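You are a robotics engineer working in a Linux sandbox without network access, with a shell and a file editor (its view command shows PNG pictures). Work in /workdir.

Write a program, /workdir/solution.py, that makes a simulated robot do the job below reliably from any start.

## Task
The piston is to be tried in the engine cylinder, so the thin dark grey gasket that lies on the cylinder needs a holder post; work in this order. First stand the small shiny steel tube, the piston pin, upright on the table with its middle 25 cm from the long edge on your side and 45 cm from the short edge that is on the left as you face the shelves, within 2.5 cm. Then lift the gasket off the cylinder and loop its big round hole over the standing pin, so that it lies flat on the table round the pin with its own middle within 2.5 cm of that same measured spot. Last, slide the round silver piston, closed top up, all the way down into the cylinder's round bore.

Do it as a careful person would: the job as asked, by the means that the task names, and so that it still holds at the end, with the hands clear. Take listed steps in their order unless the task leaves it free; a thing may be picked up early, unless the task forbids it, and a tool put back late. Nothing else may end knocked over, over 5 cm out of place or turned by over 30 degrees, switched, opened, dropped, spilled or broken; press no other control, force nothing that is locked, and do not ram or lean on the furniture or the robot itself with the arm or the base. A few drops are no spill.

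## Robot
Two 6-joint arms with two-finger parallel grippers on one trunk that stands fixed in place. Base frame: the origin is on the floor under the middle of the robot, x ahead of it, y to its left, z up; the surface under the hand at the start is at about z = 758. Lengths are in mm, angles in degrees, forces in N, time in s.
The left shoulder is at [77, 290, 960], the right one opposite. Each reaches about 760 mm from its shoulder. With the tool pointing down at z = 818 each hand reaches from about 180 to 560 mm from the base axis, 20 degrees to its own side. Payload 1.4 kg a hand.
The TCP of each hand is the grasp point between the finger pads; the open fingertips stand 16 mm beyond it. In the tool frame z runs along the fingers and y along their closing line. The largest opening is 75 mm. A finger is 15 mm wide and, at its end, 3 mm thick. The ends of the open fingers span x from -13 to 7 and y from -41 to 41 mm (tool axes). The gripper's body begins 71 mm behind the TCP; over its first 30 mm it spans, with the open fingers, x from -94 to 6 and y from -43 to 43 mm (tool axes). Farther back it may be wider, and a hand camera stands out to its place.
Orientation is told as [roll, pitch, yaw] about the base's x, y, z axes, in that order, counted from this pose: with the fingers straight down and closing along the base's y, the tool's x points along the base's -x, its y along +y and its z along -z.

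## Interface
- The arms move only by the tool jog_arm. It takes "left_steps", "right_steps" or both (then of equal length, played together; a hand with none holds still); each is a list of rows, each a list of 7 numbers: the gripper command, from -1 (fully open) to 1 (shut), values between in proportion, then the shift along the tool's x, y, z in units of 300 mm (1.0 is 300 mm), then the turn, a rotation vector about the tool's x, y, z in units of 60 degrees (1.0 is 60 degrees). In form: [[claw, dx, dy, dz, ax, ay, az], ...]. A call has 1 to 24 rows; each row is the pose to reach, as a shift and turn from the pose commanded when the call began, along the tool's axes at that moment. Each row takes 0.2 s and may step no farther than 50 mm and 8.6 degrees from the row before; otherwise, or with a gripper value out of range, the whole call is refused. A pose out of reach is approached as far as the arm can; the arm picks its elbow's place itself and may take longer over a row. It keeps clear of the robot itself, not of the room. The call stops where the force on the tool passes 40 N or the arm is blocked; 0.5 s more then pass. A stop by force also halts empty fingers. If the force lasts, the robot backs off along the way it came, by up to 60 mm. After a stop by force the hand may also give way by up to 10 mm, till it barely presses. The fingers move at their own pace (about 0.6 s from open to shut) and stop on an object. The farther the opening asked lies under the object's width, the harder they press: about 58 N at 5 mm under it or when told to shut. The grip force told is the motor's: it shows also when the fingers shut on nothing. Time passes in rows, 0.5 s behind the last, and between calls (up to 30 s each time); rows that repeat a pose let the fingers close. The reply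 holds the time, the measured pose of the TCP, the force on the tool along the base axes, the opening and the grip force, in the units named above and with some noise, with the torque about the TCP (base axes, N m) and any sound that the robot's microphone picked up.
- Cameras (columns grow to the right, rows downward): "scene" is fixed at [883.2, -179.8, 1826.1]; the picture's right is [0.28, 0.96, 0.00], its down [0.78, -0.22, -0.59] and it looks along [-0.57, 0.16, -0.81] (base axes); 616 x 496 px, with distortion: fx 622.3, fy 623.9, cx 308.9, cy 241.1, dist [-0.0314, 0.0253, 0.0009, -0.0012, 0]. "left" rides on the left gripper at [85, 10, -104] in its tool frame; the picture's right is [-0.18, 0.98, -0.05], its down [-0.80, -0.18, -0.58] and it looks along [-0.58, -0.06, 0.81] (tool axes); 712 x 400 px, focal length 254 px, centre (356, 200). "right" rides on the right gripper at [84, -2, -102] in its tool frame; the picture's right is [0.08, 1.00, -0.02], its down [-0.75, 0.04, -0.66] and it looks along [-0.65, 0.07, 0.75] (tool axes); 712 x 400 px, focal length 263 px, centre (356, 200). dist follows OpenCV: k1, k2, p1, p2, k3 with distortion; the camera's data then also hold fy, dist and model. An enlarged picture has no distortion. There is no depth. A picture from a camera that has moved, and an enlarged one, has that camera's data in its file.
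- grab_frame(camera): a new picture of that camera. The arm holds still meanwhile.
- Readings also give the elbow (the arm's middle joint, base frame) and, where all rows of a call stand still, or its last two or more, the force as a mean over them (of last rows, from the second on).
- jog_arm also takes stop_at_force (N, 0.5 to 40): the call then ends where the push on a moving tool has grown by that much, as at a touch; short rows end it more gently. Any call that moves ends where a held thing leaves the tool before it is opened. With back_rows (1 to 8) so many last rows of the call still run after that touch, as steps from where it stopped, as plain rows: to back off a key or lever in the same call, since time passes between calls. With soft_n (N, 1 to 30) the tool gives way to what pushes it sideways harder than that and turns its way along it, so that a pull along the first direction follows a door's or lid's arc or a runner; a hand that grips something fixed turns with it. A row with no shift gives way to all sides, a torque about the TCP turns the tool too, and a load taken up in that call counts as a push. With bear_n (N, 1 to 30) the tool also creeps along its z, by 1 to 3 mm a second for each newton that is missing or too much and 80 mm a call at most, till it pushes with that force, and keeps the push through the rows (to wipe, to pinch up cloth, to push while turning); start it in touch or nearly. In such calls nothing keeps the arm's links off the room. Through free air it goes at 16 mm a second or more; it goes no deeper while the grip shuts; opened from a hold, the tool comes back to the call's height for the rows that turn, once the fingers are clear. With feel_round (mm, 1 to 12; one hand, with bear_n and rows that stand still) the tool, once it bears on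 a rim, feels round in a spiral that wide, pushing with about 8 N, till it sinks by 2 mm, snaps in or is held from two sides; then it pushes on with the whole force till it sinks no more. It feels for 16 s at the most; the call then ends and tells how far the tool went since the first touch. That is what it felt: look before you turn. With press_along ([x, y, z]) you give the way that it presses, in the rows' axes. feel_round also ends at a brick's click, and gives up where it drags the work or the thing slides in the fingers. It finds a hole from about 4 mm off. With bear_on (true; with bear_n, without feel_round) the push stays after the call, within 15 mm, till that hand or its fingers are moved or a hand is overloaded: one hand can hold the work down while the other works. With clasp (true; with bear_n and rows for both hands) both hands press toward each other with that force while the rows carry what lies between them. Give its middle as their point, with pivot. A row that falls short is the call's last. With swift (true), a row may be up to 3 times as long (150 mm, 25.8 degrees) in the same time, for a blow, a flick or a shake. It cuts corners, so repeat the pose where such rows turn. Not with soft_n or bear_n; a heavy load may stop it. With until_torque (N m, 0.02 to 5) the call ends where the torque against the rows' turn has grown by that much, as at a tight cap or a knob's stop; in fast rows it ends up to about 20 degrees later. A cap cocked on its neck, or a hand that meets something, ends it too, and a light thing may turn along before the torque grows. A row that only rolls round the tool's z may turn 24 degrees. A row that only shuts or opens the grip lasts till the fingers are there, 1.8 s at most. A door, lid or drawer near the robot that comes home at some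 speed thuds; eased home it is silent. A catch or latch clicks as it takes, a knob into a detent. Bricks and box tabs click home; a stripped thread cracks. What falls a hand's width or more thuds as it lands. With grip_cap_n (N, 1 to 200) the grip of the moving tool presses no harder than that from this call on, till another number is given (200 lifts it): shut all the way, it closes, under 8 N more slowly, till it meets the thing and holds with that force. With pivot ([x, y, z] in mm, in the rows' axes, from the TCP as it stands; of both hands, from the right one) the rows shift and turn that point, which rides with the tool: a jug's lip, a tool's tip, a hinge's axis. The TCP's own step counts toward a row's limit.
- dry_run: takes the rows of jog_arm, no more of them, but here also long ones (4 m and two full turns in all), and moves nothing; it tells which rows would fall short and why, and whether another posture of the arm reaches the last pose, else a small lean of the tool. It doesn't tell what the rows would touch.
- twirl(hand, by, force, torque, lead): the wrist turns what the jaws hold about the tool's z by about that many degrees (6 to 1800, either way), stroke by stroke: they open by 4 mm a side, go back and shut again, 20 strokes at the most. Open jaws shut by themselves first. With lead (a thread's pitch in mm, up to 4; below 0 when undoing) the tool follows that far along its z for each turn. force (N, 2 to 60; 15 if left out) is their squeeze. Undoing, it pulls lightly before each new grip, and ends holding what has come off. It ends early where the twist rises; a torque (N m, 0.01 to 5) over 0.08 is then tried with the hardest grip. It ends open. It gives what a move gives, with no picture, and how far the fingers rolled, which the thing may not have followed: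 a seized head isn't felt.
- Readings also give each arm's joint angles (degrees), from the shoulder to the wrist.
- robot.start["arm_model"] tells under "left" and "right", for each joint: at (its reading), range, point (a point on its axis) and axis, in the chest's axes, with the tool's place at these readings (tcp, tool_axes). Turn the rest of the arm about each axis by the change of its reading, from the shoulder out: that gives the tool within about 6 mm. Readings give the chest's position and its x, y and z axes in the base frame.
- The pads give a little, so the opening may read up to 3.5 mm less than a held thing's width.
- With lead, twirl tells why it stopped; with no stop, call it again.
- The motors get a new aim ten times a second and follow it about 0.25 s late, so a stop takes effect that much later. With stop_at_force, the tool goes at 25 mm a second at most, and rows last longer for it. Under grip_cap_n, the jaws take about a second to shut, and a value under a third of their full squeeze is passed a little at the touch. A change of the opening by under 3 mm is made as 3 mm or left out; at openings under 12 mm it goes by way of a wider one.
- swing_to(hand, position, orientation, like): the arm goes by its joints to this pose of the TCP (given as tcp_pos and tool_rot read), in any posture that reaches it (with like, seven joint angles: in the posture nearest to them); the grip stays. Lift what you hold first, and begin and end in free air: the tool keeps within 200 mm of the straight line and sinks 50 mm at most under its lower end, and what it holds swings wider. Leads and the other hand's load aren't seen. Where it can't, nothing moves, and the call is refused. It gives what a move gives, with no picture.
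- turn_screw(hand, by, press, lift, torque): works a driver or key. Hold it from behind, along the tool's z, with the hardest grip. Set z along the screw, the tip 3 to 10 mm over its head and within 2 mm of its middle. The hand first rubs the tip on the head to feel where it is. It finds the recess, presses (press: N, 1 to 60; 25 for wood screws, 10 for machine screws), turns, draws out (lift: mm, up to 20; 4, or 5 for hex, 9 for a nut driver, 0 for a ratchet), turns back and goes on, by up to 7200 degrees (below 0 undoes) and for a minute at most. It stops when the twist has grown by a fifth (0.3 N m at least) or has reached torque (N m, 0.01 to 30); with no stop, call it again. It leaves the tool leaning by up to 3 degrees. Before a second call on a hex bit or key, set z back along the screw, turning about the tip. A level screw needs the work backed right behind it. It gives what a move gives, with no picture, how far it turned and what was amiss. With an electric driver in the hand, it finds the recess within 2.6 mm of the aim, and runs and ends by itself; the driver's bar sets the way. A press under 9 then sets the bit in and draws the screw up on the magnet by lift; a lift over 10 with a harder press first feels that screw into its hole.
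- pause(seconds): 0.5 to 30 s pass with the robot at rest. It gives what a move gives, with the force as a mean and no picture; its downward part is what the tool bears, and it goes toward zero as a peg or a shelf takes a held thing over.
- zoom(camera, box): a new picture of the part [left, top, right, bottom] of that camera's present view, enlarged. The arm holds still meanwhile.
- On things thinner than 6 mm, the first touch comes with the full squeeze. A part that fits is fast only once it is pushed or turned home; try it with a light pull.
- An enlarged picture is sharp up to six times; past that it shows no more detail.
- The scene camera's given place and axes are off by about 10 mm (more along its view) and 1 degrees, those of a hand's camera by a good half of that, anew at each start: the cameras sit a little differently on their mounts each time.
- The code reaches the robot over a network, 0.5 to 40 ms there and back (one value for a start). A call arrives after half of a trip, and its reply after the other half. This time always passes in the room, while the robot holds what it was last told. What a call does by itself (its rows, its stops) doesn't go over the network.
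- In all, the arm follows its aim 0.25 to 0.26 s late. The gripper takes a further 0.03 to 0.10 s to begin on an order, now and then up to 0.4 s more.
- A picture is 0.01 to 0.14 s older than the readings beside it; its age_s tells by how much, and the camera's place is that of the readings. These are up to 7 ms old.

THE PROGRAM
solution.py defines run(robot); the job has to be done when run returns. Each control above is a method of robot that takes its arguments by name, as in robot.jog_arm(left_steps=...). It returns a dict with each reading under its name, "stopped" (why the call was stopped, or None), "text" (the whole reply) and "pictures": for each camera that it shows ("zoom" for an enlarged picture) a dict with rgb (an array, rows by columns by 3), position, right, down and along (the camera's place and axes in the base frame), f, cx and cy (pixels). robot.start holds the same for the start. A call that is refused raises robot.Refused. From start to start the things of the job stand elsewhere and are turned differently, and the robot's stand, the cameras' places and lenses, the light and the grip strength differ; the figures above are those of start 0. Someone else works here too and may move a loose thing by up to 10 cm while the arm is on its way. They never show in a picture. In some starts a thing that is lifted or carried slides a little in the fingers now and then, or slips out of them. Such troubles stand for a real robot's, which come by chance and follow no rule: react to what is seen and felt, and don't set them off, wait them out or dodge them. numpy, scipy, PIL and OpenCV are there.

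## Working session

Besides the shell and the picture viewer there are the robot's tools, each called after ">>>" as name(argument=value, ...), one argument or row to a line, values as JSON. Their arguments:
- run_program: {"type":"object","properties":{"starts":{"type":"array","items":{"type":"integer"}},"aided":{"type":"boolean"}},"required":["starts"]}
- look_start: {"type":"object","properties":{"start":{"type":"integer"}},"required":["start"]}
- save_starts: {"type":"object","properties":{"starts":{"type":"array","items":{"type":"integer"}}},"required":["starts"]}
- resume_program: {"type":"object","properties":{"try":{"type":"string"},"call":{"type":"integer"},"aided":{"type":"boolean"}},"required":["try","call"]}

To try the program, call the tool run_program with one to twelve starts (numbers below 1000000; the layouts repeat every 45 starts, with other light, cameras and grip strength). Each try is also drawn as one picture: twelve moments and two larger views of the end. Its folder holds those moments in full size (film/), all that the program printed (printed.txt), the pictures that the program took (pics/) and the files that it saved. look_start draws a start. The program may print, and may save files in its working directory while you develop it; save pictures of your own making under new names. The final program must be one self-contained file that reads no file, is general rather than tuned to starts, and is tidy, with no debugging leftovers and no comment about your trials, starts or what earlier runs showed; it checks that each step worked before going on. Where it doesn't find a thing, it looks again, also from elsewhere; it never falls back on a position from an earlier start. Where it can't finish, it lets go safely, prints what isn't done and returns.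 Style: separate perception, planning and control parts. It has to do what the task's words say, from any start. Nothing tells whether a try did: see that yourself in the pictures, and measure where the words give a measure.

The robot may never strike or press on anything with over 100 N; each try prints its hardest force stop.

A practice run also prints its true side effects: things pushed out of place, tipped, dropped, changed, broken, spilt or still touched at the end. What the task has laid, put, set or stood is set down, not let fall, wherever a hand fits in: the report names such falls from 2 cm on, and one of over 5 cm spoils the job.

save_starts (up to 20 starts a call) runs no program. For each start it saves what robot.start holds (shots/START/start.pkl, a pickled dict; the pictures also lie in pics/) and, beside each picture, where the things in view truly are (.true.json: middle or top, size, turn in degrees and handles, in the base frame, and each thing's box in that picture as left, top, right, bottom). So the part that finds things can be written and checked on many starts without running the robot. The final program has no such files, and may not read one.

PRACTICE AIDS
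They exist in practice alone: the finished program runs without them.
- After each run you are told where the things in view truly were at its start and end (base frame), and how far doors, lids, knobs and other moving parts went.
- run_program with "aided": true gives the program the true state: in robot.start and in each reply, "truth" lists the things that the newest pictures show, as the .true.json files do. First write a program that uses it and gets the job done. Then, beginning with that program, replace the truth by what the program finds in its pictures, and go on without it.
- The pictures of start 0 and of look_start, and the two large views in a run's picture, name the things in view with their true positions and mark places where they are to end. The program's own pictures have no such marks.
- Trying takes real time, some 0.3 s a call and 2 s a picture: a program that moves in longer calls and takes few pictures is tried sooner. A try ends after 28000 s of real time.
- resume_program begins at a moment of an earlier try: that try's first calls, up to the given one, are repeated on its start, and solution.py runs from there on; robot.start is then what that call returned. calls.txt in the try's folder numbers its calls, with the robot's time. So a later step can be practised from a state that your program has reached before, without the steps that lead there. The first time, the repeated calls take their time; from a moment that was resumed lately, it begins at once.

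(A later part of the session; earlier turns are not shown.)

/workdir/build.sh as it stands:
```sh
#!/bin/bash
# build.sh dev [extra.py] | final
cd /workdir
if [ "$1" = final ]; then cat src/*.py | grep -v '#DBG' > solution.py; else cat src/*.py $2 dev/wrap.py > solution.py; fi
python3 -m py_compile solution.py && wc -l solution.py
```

```bash
cd /workdir && ./build.sh dev && wc -l src/*.py && cat src/00_head.py src/10_view.py src/20_survey.py
```

```text
2347 solution.py
   170 src/00_head.py
   257 src/10_view.py
   240 src/20_survey.py
    52 src/30_table.py
   469 src/35_things.py
   326 src/40_plan.py
   237 src/50_control.py
   212 src/55_bench.py
   340 src/60_job.py
  2303 total
"""Stand the piston pin on a measured spot, loop the gasket over it, put the piston in the bore.

The file has five parts: geometry, perception, planning, control and the job itself.
Lengths are in mm and angles in degrees; poses are 4 x 4 matrices. The world frame is the
robot's base frame as the cameras find it, with the table's top level at z = TABLE_Z.
"""
import contextlib
import copy
import functools
import itertools
from dataclasses import dataclass, replace

import cv2
import numpy as np
from scipy.spatial.transform import Rotation

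TABLE_Z = 760.0
SPOT_FROM_LONG_EDGE = 250.0
SPOT_FROM_SHORT_EDGE = 450.0
SPOT_TOLERANCE = 25.0

HANDS = ("left", "right")
MAX_OPENING = 75.0
EX, EY, EZ = np.eye(3)
TOOL_DOWN = np.diag([-1.0, 1.0, -1.0])


class Setback(Exception):
    """A step did not go as planned; the job looks afresh and decides what to do next."""


# ======================================================================================
# Geometry
# ======================================================================================

def turn(vector):
    """Rotation matrix of a rotation vector."""
    return cv2.Rodrigues(np.radians(np.asarray(vector, float)))[0]


def turn_vector(rotation):
    return np.degrees(Rotation.from_matrix(rotation).as_rotvec())


def pose(position=(0, 0, 0), rotation=np.eye(3)):
    result = np.eye(4)
    result[:3, :3], result[:3, 3] = rotation, position
    return result


def inverse(frame):
    return pose(-frame[:3, :3].T @ frame[:3, 3], frame[:3, :3].T)


def carry(frame, points):
    """Points given in a frame, expressed in that frame's parent."""
    return np.asarray(points, float) @ frame[:3, :3].T + frame[:3, 3]


def shifted(frame, shift):
    return pose(frame[:3, 3] + shift, frame[:3, :3])


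def nudged(frame, change):
    """The frame shifted by change[:3] and turned about its own origin by change[3:]."""
    return pose(frame[:3, 3] + change[:3], turn(change[3:]) @ frame[:3, :3])


def difference(goal, frame):
    """The change that nudges the frame onto the goal."""
    return np.r_[goal[:3, 3] - frame[:3, 3], turn_vector(goal[:3, :3] @ frame[:3, :3].T)]


def attitude(yaw, lean=0.0, side=0.0):
    """Tool rotation: heading yaw, fingers swung ahead of straight down by lean, aside by side."""
    return turn(yaw * EZ) @ turn(-lean * EY) @ turn(side * EX) @ TOOL_DOWN


def length(vectors):
    return np.linalg.norm(vectors, axis=-1)


def unit(vectors):
    return vectors / np.maximum(length(vectors), 1e-9)[..., None]


def heading(vector):
    return np.degrees(np.arctan2(vector[1], vector[0]))


def level(yaw):
    """Level unit vectors with these headings."""
    angle = np.radians(yaw)
    return np.stack([np.cos(angle), np.sin(angle), np.zeros_like(angle)], -1)


def wrapped(angle):
    return (angle + 180.0) % 360.0 - 180.0


def angle_between(a, b):
    return np.degrees(np.arccos(np.clip(unit(a) @ unit(b), -1.0, 1.0)))


def box_distance(points, low, high):
    """Distance of points from an upright box; negative inside."""
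    beyond = np.maximum(low - points, points - high)
    return length(np.maximum(beyond, 0)) + np.minimum(beyond.max(-1), 0)


class Linkage:
    """An arm's nominal kinematics, as its motors read them."""

    JOINTS = [0, 1, 3, 4, 5, 6]
    STRAIGHTEST_ELBOW = 22.0

    def __init__(self, start, hand):
        model, chest = start["arm_model"][hand], np.array(start["chest position"])
        self.home = np.array(model["at"])[self.JOINTS]
        self.points = np.array(model["point"])[self.JOINTS] + chest
        self.axes = unit(np.array(model["axis"])[self.JOINTS])
        tool_axes = Rotation.from_matrix(np.array(model["tool_axes"]).T).as_matrix()
        self.tool = pose(chest + model["tcp"], tool_axes)
        self.low, self.high = (np.array(model["range"])[self.JOINTS] + [3.0, -3.0]).T
        self.low[2] = self.STRAIGHTEST_ELBOW

    def chain(self, joints):
        """The tool's pose, and a point on and the direction of each joint's axis."""
        rotation, shift = np.eye(3), np.zeros(3)
        points, axes = np.empty((6, 3)), np.empty((6, 3))
        for i, angle in enumerate(joints - self.home):
            points[i], axes[i] = rotation @ self.points[i] + shift, rotation @ self.axes[i]
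            rotation = rotation @ turn(angle * self.axes[i])
            shift = points[i] - rotation @ self.points[i]
        return pose(shift, rotation) @ self.tool, points, axes

    def forward(self, joints):
        return self.chain(joints)[0]

    def solve(self, goal, seed, forward=None, slack=0.0, stray=0.2):
        """Joint angles at which `forward` gives the goal, or None.

        Slack widens the joints' ranges; the tool's rotation may stray from the goal's that far.
        """
        low, high, lever = self.low - slack, self.high + slack, np.r_[1.0, 1.0, 1.0, 0.4, 0.4, 0.4]
        joints = np.clip(seed, low, high)
        for _ in range(25):
            tool, points, axes = self.chain(joints)
            error = difference(goal, forward(joints) if forward else tool)
            slope, free = joint_slopes(tool[:3, 3], points, axes) * lever[:, None], np.ones(6)
            for _ in range(2):
                slope = slope * free
                step = np.linalg.solve(slope.T @ slope + 1e-4 * np.eye(6), slope.T @ (error * lever))
                free = np.where(step > 0, joints < high, joints > low)
            step *= 25.0 / max(np.abs(step).max(), 25.0)
            before, joints = joints, np.clip(joints + step, low, high)
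            if np.abs(joints - before).max() < 0.01:
                break
        return joints if length(error[:3]) < 1.0 and length(error[3:]) < stray else None

    def room(self, joints):
        """How far the nearest joint is from the end of its range."""
        return min((joints - self.low).min(), (self.high - joints).min())


def joint_slopes(position, points, axes):
    """Shift and turn of a point on the hand per degree of each joint."""
    return np.vstack([np.radians(np.cross(axes, position - points)).T, axes.T])


# ======================================================================================
# Perception: pictures and edges
# ======================================================================================

def gripper_hulls(opening):
    """Corners of convex bodies that enclose the fingers and the palm, in the tool frame."""
    ends = [(7, 0, 16), (7, 3.5, 16), (-5, 0, 16), (-5, 3.5, 16)]
    knees = [(7, 0, -11), (7, 8.5, -11), (-30, 0, -11), (-30, 6, -11)]
    roots = [(7, 2, -65), (7, 27, -65), (7, 27, -52), (-75, 2, -52), (-75, 12, -52)]
    fingers = [(np.array(part) + opening / 2 * EY) * [1, side, 1]
               for part in (ends + knees, knees + roots) for side in (1, -1)]
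    half = max(opening / 2 + 27, 45)
    return fingers + [np.array(list(itertools.product((7, -94), (-half, half), (-53, -110))))]


class Station:
    """Where a camera stood for one or more pictures. The survey keeps `pose` up to date."""

    def __init__(self, camera, picture, posture=None):
        axes = np.array([picture["right"], picture["down"], picture["along"]]).T
        self.camera = camera
        self.stated = pose(picture["position"], Rotation.from_matrix(axes).as_matrix())
        self.pose = self.stated
        self.posture = posture
        self.own_error = np.zeros(6)


class View:
    """An undistorted picture with its camera's geometry."""

    def __init__(self, station, picture):
        self.station = station
        self.lens = np.array([[picture["f"], 0, picture["cx"] - 0.5],
                              [0, picture.get("fy", picture["f"]), picture["cy"] - 0.5],
                              [0, 0, 1]])
        self.rgb = np.ascontiguousarray(picture["rgb"], np.uint8)
        self.free = np.full(self.rgb.shape[:2], 255, np.uint8)
        if picture.get("dist") is not None:
            distortion = np.array(picture["dist"], float)
            self.rgb = cv2.undistort(self.rgb, self.lens, distortion)
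            self.free = cv2.undistort(self.free, self.lens, distortion)
        self.free = cv2.erode(np.uint8(self.free == 255), np.ones((5, 5)), borderValue=0)

    @property
    def eye(self):
        return self.station.pose[:3, 3]

    def project(self, points):
        local = (np.asarray(points, float) - self.eye) @ (self.station.pose[:3, :3] @ self.lens.T)
        return np.where(local[..., 2:] > 1, local[..., :2] / np.maximum(local[..., 2:], 1), -1e4)

    def rays(self, pixels):
        pixels = np.concatenate([pixels, np.ones_like(pixels[..., :1])], -1)
        return pixels @ (self.station.pose[:3, :3] @ np.linalg.inv(self.lens)).T

    def on_plane(self, pixels, z=TABLE_Z):
        rays = self.rays(pixels)
        return self.eye + rays * (z - self.eye[2]) / rays[..., 2:]

    def pixels_per_mm(self, points):
        return self.lens[0, 0] / np.maximum((points - self.eye) @ self.station.pose[:3, 2], 1)

    def hide(self, corners, margin=0):
        """Mark the pixels that a convex body covers."""
        pixels = self.project(corners)
        pixels = pixels[pixels[:, 0] > -1e4]
        if len(pixels) > 2:
            hull = cv2.convexHull(np.clip(pixels, -5000, 5000).round().astype(np.int32))
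            cv2.fillConvexPoly(self.free, hull, 0)
            cv2.polylines(self.free, [hull], True, 0, 2 * int(margin) + 1)

    def only(self, corners):
        """This view with all but the pixels of a convex body hidden."""
        part = copy.copy(self)
        part.free = self.free.copy()
        part.hide(corners)
        part.free ^= self.free
        return part

    def shows(self, points):
        return sample(self.free, self.project(points), cv2.INTER_NEAREST) > 0

    def tone(self):
        """Logarithmic brightness and two colour contrasts, which the exposure hardly changes."""
        red, green, blue = cv2.split(np.log(self.rgb.astype(np.float32) + 12))
        colour = cv2.GaussianBlur(np.dstack([red - blue, red - green]), (0, 0), 0.6)
        return np.dstack([(red + green + blue) / 3, colour])

    def tensor(self):
        """Products of the colour gradients: xx, xy and yy."""
        smooth = cv2.GaussianBlur(self.tone, (0, 0), 0.5)
        dx, dy = (cv2.Sobel(smooth, cv2.CV_32F, *order, scale=0.125) for order in ((1, 0), (0, 1)))
        return np.dstack([(dx * dx).sum(2), (dx * dy).sum(2), (dy * dy).sum(2)])

    def edges(self):
        """The pixels that lie on edges, with their normals and strengths."""
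        xx, xy, yy = cv2.split(self.tensor)
        gap, angle = np.hypot(xx - yy, 2 * xy), np.arctan2(2 * xy, xx - yy) / 2
        strength = np.sqrt((xx + yy + gap) / 2) - np.sqrt(np.maximum(xx + yy - gap, 0) / 2)
        chosen = np.nonzero((strength > 0.015) & (self.free > 0))
        pixels, here = np.c_[chosen[1], chosen[0]], strength[chosen]
        normals = np.c_[np.cos(angle[chosen]), np.sin(angle[chosen])]
        before, after = sample(strength, pixels - normals), sample(strength, pixels + normals)
        peak = (here >= before) & (here > after)
        fraction = (after - before)[peak] / (2 * (2 * here - before - after)[peak])
        return pixels[peak] + fraction[:, None] * normals[peak], normals[peak], here[peak]

    def edges_on_plane(self, z, farthest=1500.0):
        """The edges as they would lie at this height: places, short runs along them, strengths."""
        pixels, normals, strength = self.edges
        below = -unit(self.rays(pixels))[:, 2] > max(abs(self.eye[2] - z) / farthest, 0.2)
        places = self.on_plane(pixels[below], z)
        runs = self.on_plane(pixels[below] + normals[below, ::-1] * [1, -1], z) - places
        return places, runs, strength[below]

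    def edge_strength(self, pixels, normals):
        """How much faster the colour changes along the normals than across them."""
        xx, xy, yy = np.moveaxis(sample(self.tensor, pixels), -1, 0)
        nx, ny = normals[..., 0], normals[..., 1]
        along = np.maximum(xx * nx * nx + 2 * xy * nx * ny + yy * ny * ny, 0)
        return np.maximum(np.sqrt(along) - np.sqrt(np.maximum(xx + yy - along, 0)), 0)

    def trace(self, points, tangents):
        """Pixels and picture normals of edge points."""
        pixels = self.project(points)
        run = unit(self.project(points + 0.1 * tangents) - pixels)
        return pixels, np.stack([run[..., 1], -run[..., 0]], -1)


def sample(image, pixels, method=cv2.INTER_LINEAR):
    """The image's values at any array of pixels; zero outside."""
    flat = np.asarray(pixels, np.float32).reshape(-1, 2)
    rows = np.zeros(((len(flat) // 1024 + 1) * 1024, 2), np.float32)
    rows[:len(flat)] = flat
    values = cv2.remap(image, rows.reshape(-1, 1024, 2), None, method)
    return values.reshape(len(rows), -1)[:len(flat)].reshape(pixels.shape[:-1] + image.shape[2:])


class Chart:
    """A level grid onto which pictures are rectified. Columns run along x and rows along y."""

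    def __init__(self, low, high, cell):
        self.low, self.cell = np.array(low, float), cell
        self.size = tuple(int(n) for n in (np.array(high) - self.low) / cell)

    def homography(self, view, z=TABLE_Z):
        origin = np.r_[self.low, z] - view.eye
        basis = np.c_[self.cell * EX, self.cell * EY, origin]
        return view.lens @ view.station.pose[:3, :3].T @ basis

    def draw(self, view, image, z=TABLE_Z):
        return cv2.warpPerspective(image, self.homography(view, z), self.size,
                                   flags=cv2.INTER_LINEAR | cv2.WARP_INVERSE_MAP)

    def cover(self, view, usable, coarsest, z=TABLE_Z):
        """The cells that usable pixels show, with no more than `coarsest` mm to a pixel."""
        x = np.float32(self.low[0] - view.eye[0] + self.cell * np.arange(self.size[0]))[None]
        y = np.float32(self.low[1] - view.eye[1] + self.cell * np.arange(self.size[1]))[:, None]
        height, along = view.eye[2] - z, view.station.pose[:3, 2]
        ahead = x * along[0] + y * along[1] - height * along[2] > 10
        fine = x * x + y * y + height ** 2 < coarsest * height * view.lens[0, 0]
        return ahead & fine & (self.draw(view, np.float32(usable), z) > 0.99)

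    def places(self, cells, z=TABLE_Z):
        flat = self.low + self.cell * np.asarray(cells, float)
        return np.concatenate([flat, np.full_like(flat[..., :1], z)], -1)


def polyline(corners, spacing, closed=False, trim=0.0):
    """Edge points and tangents along straight lines through the corners."""
    corners = np.array(corners, float)
    ends = np.roll(corners, -1, 0) if closed else corners[1:]
    points, tangents = [], []
    for a, b in zip(corners, ends):
< truncated lines 360-392 >
...2], profile[:, 1:-1], profile[:, 2:]
    peaks = np.where((here >= before) & (here > after), here, 0)
    merit = peaks / (peaks + 0.08) * np.exp(-(steps[1:-1] / reach) ** 2)
    best = np.arange(len(pixels)), merit.argmax(1)
    bend = np.maximum(2 * here[best] - before[best] - after[best], 1e-6)
    fraction = np.clip((after[best] - before[best]) / (2 * bend), -0.5, 0.5)
    return steps[1:-1][best[1]] + fraction / 2, peaks[best]


def fit_edges(views, outline, guess, spread, reaches):
    """Fit a shape's parameters to the edges in the views.

    outline(parameters, view) gives edge points, their tangents and which of them face the view.
    `spread` is the guess's uncertainty, and `reaches` says how far (mm) edges are sought in each
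    round. Returns the parameters and, for each view, the share of the outline that is in view
    and the share of that part which lies on edges.
    """
    guess, spread = np.array(guess, float), np.array(spread, float)
    free = np.flatnonzero(spread)
    values, shares = guess.copy(), np.zeros((len(views), 2))
    for reach in reaches:
        slopes, misses, weights = [np.zeros((0, len(free)))], [np.zeros(0)], [np.zeros(0)]
        for index, view in enumerate(views):
            points, tangents, facing = outline(values, view)
            used = facing & view.shows(points)
            shares[index] = used.sum() / max(facing.sum(), 1), 0
            if used.sum() < 5:
                continue
            pixels, normals = view.trace(points[used], tangents[used])
            scale = np.median(view.pixels_per_mm(points[used]))
            offsets, strength = nearest_edges(view, pixels, normals, max(reach * scale, 1.5))
            noise = np.hypot(0.35, 0.25 * reach * scale)
            moved = [view.project(outline(values + 0.01 * spread * row, view)[0][used])
                     for row in np.eye(len(values))[free]]
            slopes.append(((np.array(moved) - pixels) * normals).sum(2).T / 0.01 / noise)
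            misses.append(offsets / noise)
            weights.append(strength ** 2 / (strength ** 2 + 0.03 ** 2))
            near = np.abs(offsets) < np.hypot(0.8, 0.4 * scale)
            shares[index, 1] = np.mean(near & (strength > 0.02))
        slope, miss, weight = map(np.concatenate, (slopes, misses, weights))
        prior, step = (values - guess)[free] / spread[free], np.zeros(len(free))
        for _ in range(5):
            weighted = slope.T * (0.3 * weight / (1 + (miss - slope @ step) ** 2))
            step = np.linalg.solve(weighted @ slope + np.eye(len(free)), weighted @ miss - prior)
        values[free] += step * spread[free]
    return values, shares


# ======================================================================================
# Perception: where the hands and cameras truly are
# ======================================================================================

@dataclass
class Posture:
    """An arm's joints as read, how far each has slipped in its play, and the gripper's opening."""

    joints: np.ndarray
    play: np.ndarray
    opening: float


class TrueArm:
    """Maps an arm's readings to the pose that its hand truly has.

    The errors are the base's pose, each joint's zero, each joint's sag under its gravity torque
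    and the camera's pose on the wrist. The fingers are placed by where the camera sees them.
    """

    PLAY = np.array([0.14, 0.03, 0.01, 0.01, 0.055, 0.03])
    USUAL = np.r_[np.zeros(12), 0, 0.04, 0.07, 0.3, 0.1, 0, np.zeros(6)]
    SPREAD = np.r_[5, 5, 12, 0.5, 1, 2, 0.01, 1.5, 1.5, 3, 2.5, 3,
                   0.001, 0.04, 0.06, 0.2, 0.3, 0.001, 5, 5, 6, 0.6, 0.6, 0.6]
    LINK_WEIGHTS = np.array([0.0, 13.0, 7.5, 4.0, 4.0, 5.0])

    def __init__(self, linkage, picture):
        self.linkage = linkage
        self.errors = self.USUAL.copy()
        self.stated_mount = inverse(linkage.tool) @ Station("", picture).stated
        self.tool_in_camera = inverse(self.stated_mount)

    def camera(self, posture, stated=None):
        """The camera's true pose, and its slopes with respect to the errors."""
        tool, points, axes = self.linkage.chain(posture.joints)
        stated = tool @ self.stated_mount if stated is None else stated
        centres = np.vstack([points[1:], carry(tool, (-44, 0, -90))])
        torques = np.array([np.cross(self.LINK_WEIGHTS[i:] @ (centres[i:] - points[i]), -EZ)
                            @ axes[i] for i in range(6)]) / 1000
        base, zero, sag, mount = self.errors.reshape(4, 6)
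        to_world = np.kron(np.eye(2), tool[:3, :3])
        bent = self.linkage.forward(posture.joints + posture.play + zero + sag * torques)
        footing = nudged(pose(points[0]), base) @ pose(-points[0])
        true = footing @ bent @ inverse(tool) @ nudged(stated, to_world @ mount)
        by_joint = joint_slopes(stated[:3, 3], points, axes)
        by_base = np.c_[np.eye(6, 3), joint_slopes(true[:3, 3], points[:1], np.eye(3))]
        return true, np.c_[by_base, by_joint, by_joint * torques, to_world]

    def tool(self, joints, play=0.0):
        return self.camera(Posture(joints, play, 0.0))[0] @ self.tool_in_camera

    def solve(self, goal, seed, play=0.0, **leeway):
        """The readings at which the tool truly has this pose, or None."""
        return self.linkage.solve(goal, seed, lambda joints: self.tool(joints, play), **leeway)


def finger_outline(opening):
    """The outer edges and the tips of the fingers' front faces, in the tool frame."""
    parts = []
    for side in (1, -1):
        tip, start, knee, root = (np.array([(6.5, 1.5, 16), (7, 2.55, 15), (7, 7.4, -11.6),
                                            (7, 22.7, -48)]) + opening / 2 * EY) * [1, side, 1]
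        parts += [polyline([start, knee, root], 1.9), ([tip, tip], [EY, EY])]
    return joined(*parts)


def find_fingers(views, stated_mount):
    """The tool's pose in the frame of its camera, from pictures of the open fingers."""
    points, tangents = finger_outline(MAX_OPENING)
    stated = inverse(stated_mount)
    sight = unit(16 * EZ - stated_mount[:3, 3])
    grid = itertools.product(np.arange(-14, 14.1, 2), np.arange(-14, 14.1, 0.7), range(-18, 19, 2))
    shifts = np.array(list(grid)) @ np.array([np.cross(EY, sight), EY, sight])
    evidence = 0
    for view in views[:3]:
        tool = view.station.pose @ stated
        evidence += edge_evidence(view, carry(tool, points[::2] + shifts[:, None]),
                                  tangents[::2] @ tool[:3, :3].T, 0.06)[0].mean(1)

    def outline(change, view):
        tool = view.station.pose @ stated @ nudged(np.eye(4), change)
        return carry(tool, points), tangents @ tool[:3, :3].T, np.ones(len(points), bool)

    change, shares = fit_edges(views, outline, np.r_[shifts[evidence.argmax()], 0, 0, 0],
                               [5, 5, 5, 0.4, 0.3, 0.4], (2, 2, 1, 0.7, 0.5))
    dbg('fingers', change, shares[:, 1])  #DBG
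    if np.median(shares[:, 1]) < 0.5:
        raise Setback("a hand's camera does not show its fingers")
    return stated @ nudged(np.eye(4), change)


class Survey:
    """Calibrates arms and cameras by matching the table's wood grain between pictures."""

    CHART = Chart((60, -560), (860, 740), 1.5)
    PATCH = 18
    MOST_VIEWS = 32
    OWN_SPREAD = np.array([0.3, 0.3, 0.3, 0.06, 0.06, 0.06])

    def __init__(self, arms):
        self.arms = arms
        self.views, self.matches = [], {}

    def place(self, station):
        """Bring a station's pose up to date; returns its slopes by its arm's errors."""
        true, slopes = self.arms[station.camera].camera(station.posture, station.stated)
        station.pose = nudged(true, station.own_error)
        return slopes

    def add(self, view, rough):
        """Tie a new wide picture to the earlier ones; `rough` if it may be centimetres off."""
        if len(self.views) == self.MOST_VIEWS:
            self.forget_matches(self.views.pop(self.MOST_VIEWS // 2))
        self.views.append(view)
        for reach in (26, 14, 7) if rough else (7,):
            self.forget_matches(view)
            self.match_with_earlier(view, reach, {})
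            self.adjust((30, 15, 8, 4, 3) if reach > 20 else (6, 3, 2))

    def polish(self):
        """Match all pictures again at their present poses."""
        self.matches, grains = {}, {}
        for view in self.views[1:]:
            self.match_with_earlier(view, 8, grains)
        self.adjust((4, 3, 2, 2))

    def forget_matches(self, view):
        self.matches = {pair: found for pair, found in self.matches.items() if view not in pair}

    def grain(self, view):
        """The band-passed grain on the chart, and where it is free of other things."""
        cover = self.CHART.cover(view, view.free & (view.rgb.max(2) < 250), 4.0)
        tone = self.CHART.draw(view, cv2.GaussianBlur(view.tone[..., 0], (0, 0), 0.6))

        def band(mask):
            fine, coarse = (cv2.GaussianBlur(tone * mask, (0, 0), s)
                            / (cv2.GaussianBlur(mask, (0, 0), s) + 1e-6) for s in (1, 4))
            return (fine - coarse) * mask

        plain = cover & (np.abs(band(np.float32(cover))) < 0.16)
        plain = cv2.erode(np.float32(plain), np.ones((7, 7)))
        return band(plain), plain

    def bare_places(self, radius, stride=20):
        """Places round which more than one picture shows nothing but a plain surface."""
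        rooms = [cv2.distanceTransform(np.uint8(self.grain(view)[1]), cv2.DIST_L2, 3)[::stride, ::stride]
                 for view in self.views]
        bare = np.sum(self.CHART.cell * np.array(rooms) > radius, 0) > 1
        return self.CHART.places(stride * np.argwhere(bare)[:, ::-1])

    def partners(self, view, count=6):
        """The earlier pictures that share the most table with this one."""
        columns, rows = (np.arange(0, n, 24) for n in self.CHART.size)
        places = self.CHART.places(np.dstack(np.meshgrid(columns, rows)))

        def near(other):
            return other.shows(places) & (length(places - other.eye) < 2 * other.lens[0, 0])

        own, earlier = near(view), self.views[:self.views.index(view)]
        return sorted(earlier, key=lambda other: -(own & near(other)).sum())[:count]

    def match_with_earlier(self, view, reach, grains):
        for other in self.partners(view):
            for key in {view, other} - set(grains):
                grains[key] = self.grain(key)
            found = self.match(grains[other], grains[view], reach)
            if len(found) >= 5:
                first, second, weights = map(np.array, zip(*found))
                self.matches[other, view] = (other.project(self.CHART.places(first)),
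                                             view.project(self.CHART.places(second)), weights)

    def match(self, first, second, reach, stride=22):
        """Pairs of cells with the same grain, each with a weight that is low along the grain."""
        half, rim, found = self.PATCH, self.PATCH + reach, []
        shared = cv2.boxFilter(first[1] * second[1], -1, (2 * half + 1,) * 2)
        for row, column in np.argwhere(shared[rim:-rim:stride, rim:-rim:stride] > 0.9) * stride + rim:
            patch = first[0][row - half:row + half + 1, column - half:column + half + 1]
            area = second[0][row - rim:row + rim + 1, column - rim:column + rim + 1]
            likeness = cv2.matchTemplate(area, patch, cv2.TM_CCOEFF_NORMED)
            _, best, _, (u, v) = cv2.minMaxLoc(likeness)
            if best < 0.65 or min(u, v) == 0 or max(u, v) == 2 * reach:
                continue
            n = likeness[v - 1:v + 2, u - 1:u + 2].astype(float)
            mixed = (n[0, 2] + n[2, 0] - n[0, 0] - n[2, 2]) / 4
            bend = np.array([[2 * best - n[1, 0] - n[1, 2], mixed],
                             [mixed, 2 * best - n[0, 1] - n[2, 1]]])
            sharpness, directions = np.linalg.eigh(bend)
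            if sharpness[0] > 1e-4:
                rest = np.linalg.solve(bend, [(n[1, 2] - n[1, 0]) / 2, (n[2, 1] - n[0, 1]) / 2])
                noise = self.CHART.cell * np.sqrt((1 - best) / sharpness / 40 + 0.08 ** 2)
                found.append(((column, row), np.clip(rest, -1, 1) + (column + u, row + v) - reach,
                              directions.T / noise[:, None]))
        return found

    @staticmethod
    def table_slopes(view, places):
        """How the table points under fixed pixels move with the camera's shift and turn."""
        rays = places - view.eye
        moves = np.concatenate([np.broadcast_to(np.eye(3), (len(rays), 3, 3)),
                                np.radians(np.cross(np.eye(3), rays[:, None]))], 1)
        moves = moves - moves[..., 2:] * (rays / rays[:, 2:])[:, None]
        return moves[..., :2].transpose(0, 2, 1)

    def adjust(self, tolerances):
        """Robust least squares over the arms' errors and each station's own."""
        stations = [view.station for view in self.views]
        size, own = len(TrueArm.USUAL), 6 * len(stations)
        usual = np.r_[np.zeros(own), TrueArm.USUAL, TrueArm.USUAL]
        spread = np.concatenate([self.OWN_SPREAD] * len(stations) + [TrueArm.SPREAD] * 2)
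        for tolerance in tolerances:
            link = np.eye(own, len(usual))
            for i, station in enumerate(stations):
                first = own + size * HANDS.index(station.camera)
                link[6 * i:6 * i + 6, first:first + size] = self.place(station)
            normal, gradient = np.zeros((own, own)), np.zeros(own)
            self.stats = {}  #DBG
            for (a, b), (first, second, weights) in self.matches.items():
                i, j = self.views.index(a), self.views.index(b)
                places = a.on_plane(first)
                miss = (weights @ (places - b.on_plane(second))[:, :2, None])[..., 0]
                slope = weights @ np.dstack([self.table_slopes(a, places),
                                             -self.table_slopes(b, places)])
                trust = (1 + (miss ** 2).sum(1) / tolerance ** 2) ** -0.5
                slope = (slope * trust[:, None, None]).reshape(-1, 12)
                both = np.r_[6 * i:6 * i + 6, 6 * j:6 * j + 6]
                normal[np.ix_(both, both)] += slope.T @ slope
                gradient[both] += slope.T @ (miss * trust[:, None]).ravel()
                self.stats[i, j] = (len(miss), (length(miss) < 4).sum())  #DBG
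            values = np.concatenate([s.own_error for s in stations]
                                    + [self.arms[hand].errors for hand in HANDS])
            values -= np.linalg.solve(link.T @ normal @ link + np.diag(spread ** -2),
                                      link.T @ gradient + (values - usual) / spread ** 2)
            for station, error in zip(stations, values[:own].reshape(-1, 6)):
                station.own_error = error
            for hand, errors in zip(HANDS, values[own:].reshape(2, -1)):
                self.arms[hand].errors = errors
        for station in stations:
            self.place(station)
```

```bash
cd /workdir && cat src/30_table.py; cat build.sh; cat dev/wrap.py; cat dev/lg.sh dev/ev.sh dev/sub.py
```

```text
# ======================================================================================
# Perception: the table's edges
# ======================================================================================

def rim_points(view):
    """Places where the brown top meets the table's pale grey rim, with their outward normals."""
    places, runs, _ = view.edges_on_plane(TABLE_Z, 3.2 * view.lens[0, 0])
    normals = unit(np.cross(runs, EZ))
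    probes = places[:, None] + np.array([-9, -7, -5, 4, 6, 8])[:, None] * normals[:, None]
    tones = sample(view.tone, view.project(probes))
    brighter, redder = (tones[:, 3:].mean(1) - tones[:, :3].mean(1)).T[:2]
    outward = -np.sign(redder)
    chosen = view.shows(probes).all(1) & (np.abs(redder) > 0.1) & (brighter * outward > -0.1)
    return places[chosen], (normals * outward[:, None])[chosen]


def best_rim_line(sightings, yaw):
    """Among lines with this outward heading, the best supported: its support and its points.

    Support is the length along which the rim was seen, counted more where views agree on it.
    """
    outward, along = level(yaw), level(yaw + 90)
    facing = [places[normals @ outward > 0.96] for places, normals in sightings]
    offsets, stretches = np.arange(-900, 1100, 2.5), np.arange(-1200, 1200, 25)
    counts = 0
    for places in facing:
        seen = np.histogram2d(places @ outward, places @ along, (offsets, stretches))[0]
        counts += cv2.boxFilter(seen, -1, (1, 3), normalize=False) > 3
    support = 25 * np.minimum(counts, 3).sum(1) / 3
    points = np.concatenate(facing)
    return support.max(), points[np.abs(points @ outward - offsets[support.argmax()] - 1.25) < 6]


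def find_table_corner(views):
    """The frame at the near left corner, x along the long edge and y across the table, or None."""
    sightings = [rim_points(view) for view in views]

    def edges(yaw):
        return best_rim_line(sightings, yaw - 90), best_rim_line(sightings, yaw + 180)

    yaw = max(np.arange(-150, -30, 0.5), key=lambda a: np.prod([line[0] for line in edges(a)]))
    (long_support, long_edge), (short_support, short_edge) = edges(yaw)
    dbg('table', yaw, long_support, short_support)  #DBG
    if min(long_support, short_support) < 130:
        return None
    spans = np.vstack([long_edge - long_edge.mean(0), np.cross(short_edge - short_edge.mean(0), EZ)])
    run, stray = spans @ level(yaw), spans @ level(yaw + 90)
    rotation = turn((yaw + np.degrees(run @ stray / (run @ run))) * EZ)
    inside = np.median(short_edge @ rotation[:, 0]), np.median(long_edge @ rotation[:, 1])
    return pose(rotation @ np.r_[inside, TABLE_Z], rotation)


#!/bin/bash
# build.sh dev [extra.py] | final
cd /workdir
if [ "$1" = final ]; then cat src/*.py | grep -v '#DBG' > solution.py; else cat src/*.py $2 dev/wrap.py > solution.py; fi
python3 -m py_compile solution.py && wc -l solution.py


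# ---- development wrapper ----
import pickle as _pickle, time as _time, traceback as _tb
np.set_printoptions(precision=2, suppress=True, linewidth=220)
_N = [0]
def dbg(*a):
    with open('dbg.txt', 'a') as f: print(_N[0], *[round(float(x), 2) if isinstance(x, (float, np.floating)) else x for x in a], file=f)
class _Rec:
    def __init__(s, r):
        s._r = r; s.start = r.start; s.Refused = r.Refused; s.log = []; s._rec('start', {}, r.start)
    def _rec(s, name, kw, r):
        d = {k: v for k, v in r.items() if k not in ('pictures', 'text')}
        d['pictures'] = {c: {k: v for k, v in p.items() if k != 'rgb'} for c, p in r.get('pictures', {}).items()}
        if 'truth' in r and d['pictures']:
            T = {t['name'][-6:]: (t['centre'], t['yaw'], t['tilt']) for t in r['truth'] if t['name'] in ('wrist pin', 'piston', 'steel head gasket', 'engine cylinder')}
            new = {k: v for k, v in T.items() if s.__dict__.setdefault('T', {}).get(k) != v}
            if new: dbg('TRUTH', new); s.T.update(new)
        for k in d:
            if 'sound' in k or 'hear' in k: dbg('SOUND', k, d[k])
        s.log.append((name, kw, d))
    def __getattr__(s, name):
        def f(**kw):
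            if _B: _S[_N[0]] = _pickle.dumps(_state(_B[0]))
            r = getattr(s._r, name)(**kw); _N[0] += 1; s._rec(name, kw, r); return r
        return f
_B = []; _S = {}; _binit = Bench.__init__
def _bi(s, r): _binit(s, r); _B.append(s)
Bench.__init__ = _bi
def _pack(t): return t and (t.shape.name, t.frame, t.scale, t.support, t.stretch)
def _state(b): return dict(corner=b.corner, handled=[x.name for x in b.handled], sizes=[k.name for k in b.measured], things=[_pack(t) for t in b.things.values()], arms=[dict(errors=a.true.errors, tic=a.true.tool_in_camera, load=_pack(a.load), d={k: getattr(a, k) for k in 'joints aim play strain opening asked_opening'.split()}) for a in b.arms])
_V = []; _view = Cameras.view
def _v(s, c, p):
    v = _view(s, c, p); _V.append((_N[0], v.station, v.free, c.true)); return v
Cameras.view = _v
def _dump():
    _pickle.dump([dict(call=n, camera=st.camera, pose=st.pose, free=cv2.imencode('.png', fr)[1], tool=st.pose @ ta.tool_in_camera if ta else None,
                       posture=(st.posture.joints, st.posture.play, st.posture.opening) if st.posture else None) for n, st, fr, ta in _V], open('views.pkl', 'wb'))
_run = run
def run(robot):
    rec = _Rec(robot); t0 = _time.time()
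    try: _run(rec)
    except Exception: dbg(_tb.format_exc()); raise
    finally: _dump(); _pickle.dump(_S, open('states.pkl', 'wb')); _pickle.dump(rec.log, open('log.pkl', 'wb')); dbg('real', _time.time() - t0, 'cpu', _time.process_time())
#!/bin/bash
# lg.sh RUN first [last] : arm lines shortened
grep -v cand /workdir/runs/$1/dbg.txt | awk -v a=$2 -v b=${3:-9999} '$1>=a && $1<=b' | grep -v '^ ' | grep -v ' miss ' | sed -E 's/ lead \[[^]]*\]//; s/ +/ /g; s/\[ /[/g; s/ \]/]/g; s/([0-9]{3}\.[0-9])[0-9]/\1/g' | cut -c1-170
#!/bin/bash
# ev.sh RUN first last [pattern]: events only, rounded
/workdir/dev/lg.sh $1 $2 $3 | grep -v '^[0-9]* [lr] ' | grep -E "${4:-.}" | sed -E "s/([0-9])\.0([],])/\1\2/g; s/([0-9]{3})\.[0-9]*/\1/g; s/; the commanded.*//; s/[',(){}]//g; s/TRUTH/T/"
def sub(path, *pairs):
    path='/workdir/src/'+path
    s=open(path).read()
    for a,b in pairs:
        if isinstance(a,tuple):
            assert s.count(a[0])==1,(path,a,s.count(a[0]))
            i=s.index(a[0]); j=s.index(a[1],i+1) if a[1] else len(s); s=s[:i]+b+s[j:]; continue
        assert s.count(a)==1,(path,a,s.count(a))
        s=s.replace(a,b)
    open(path,'w').write(s)
```

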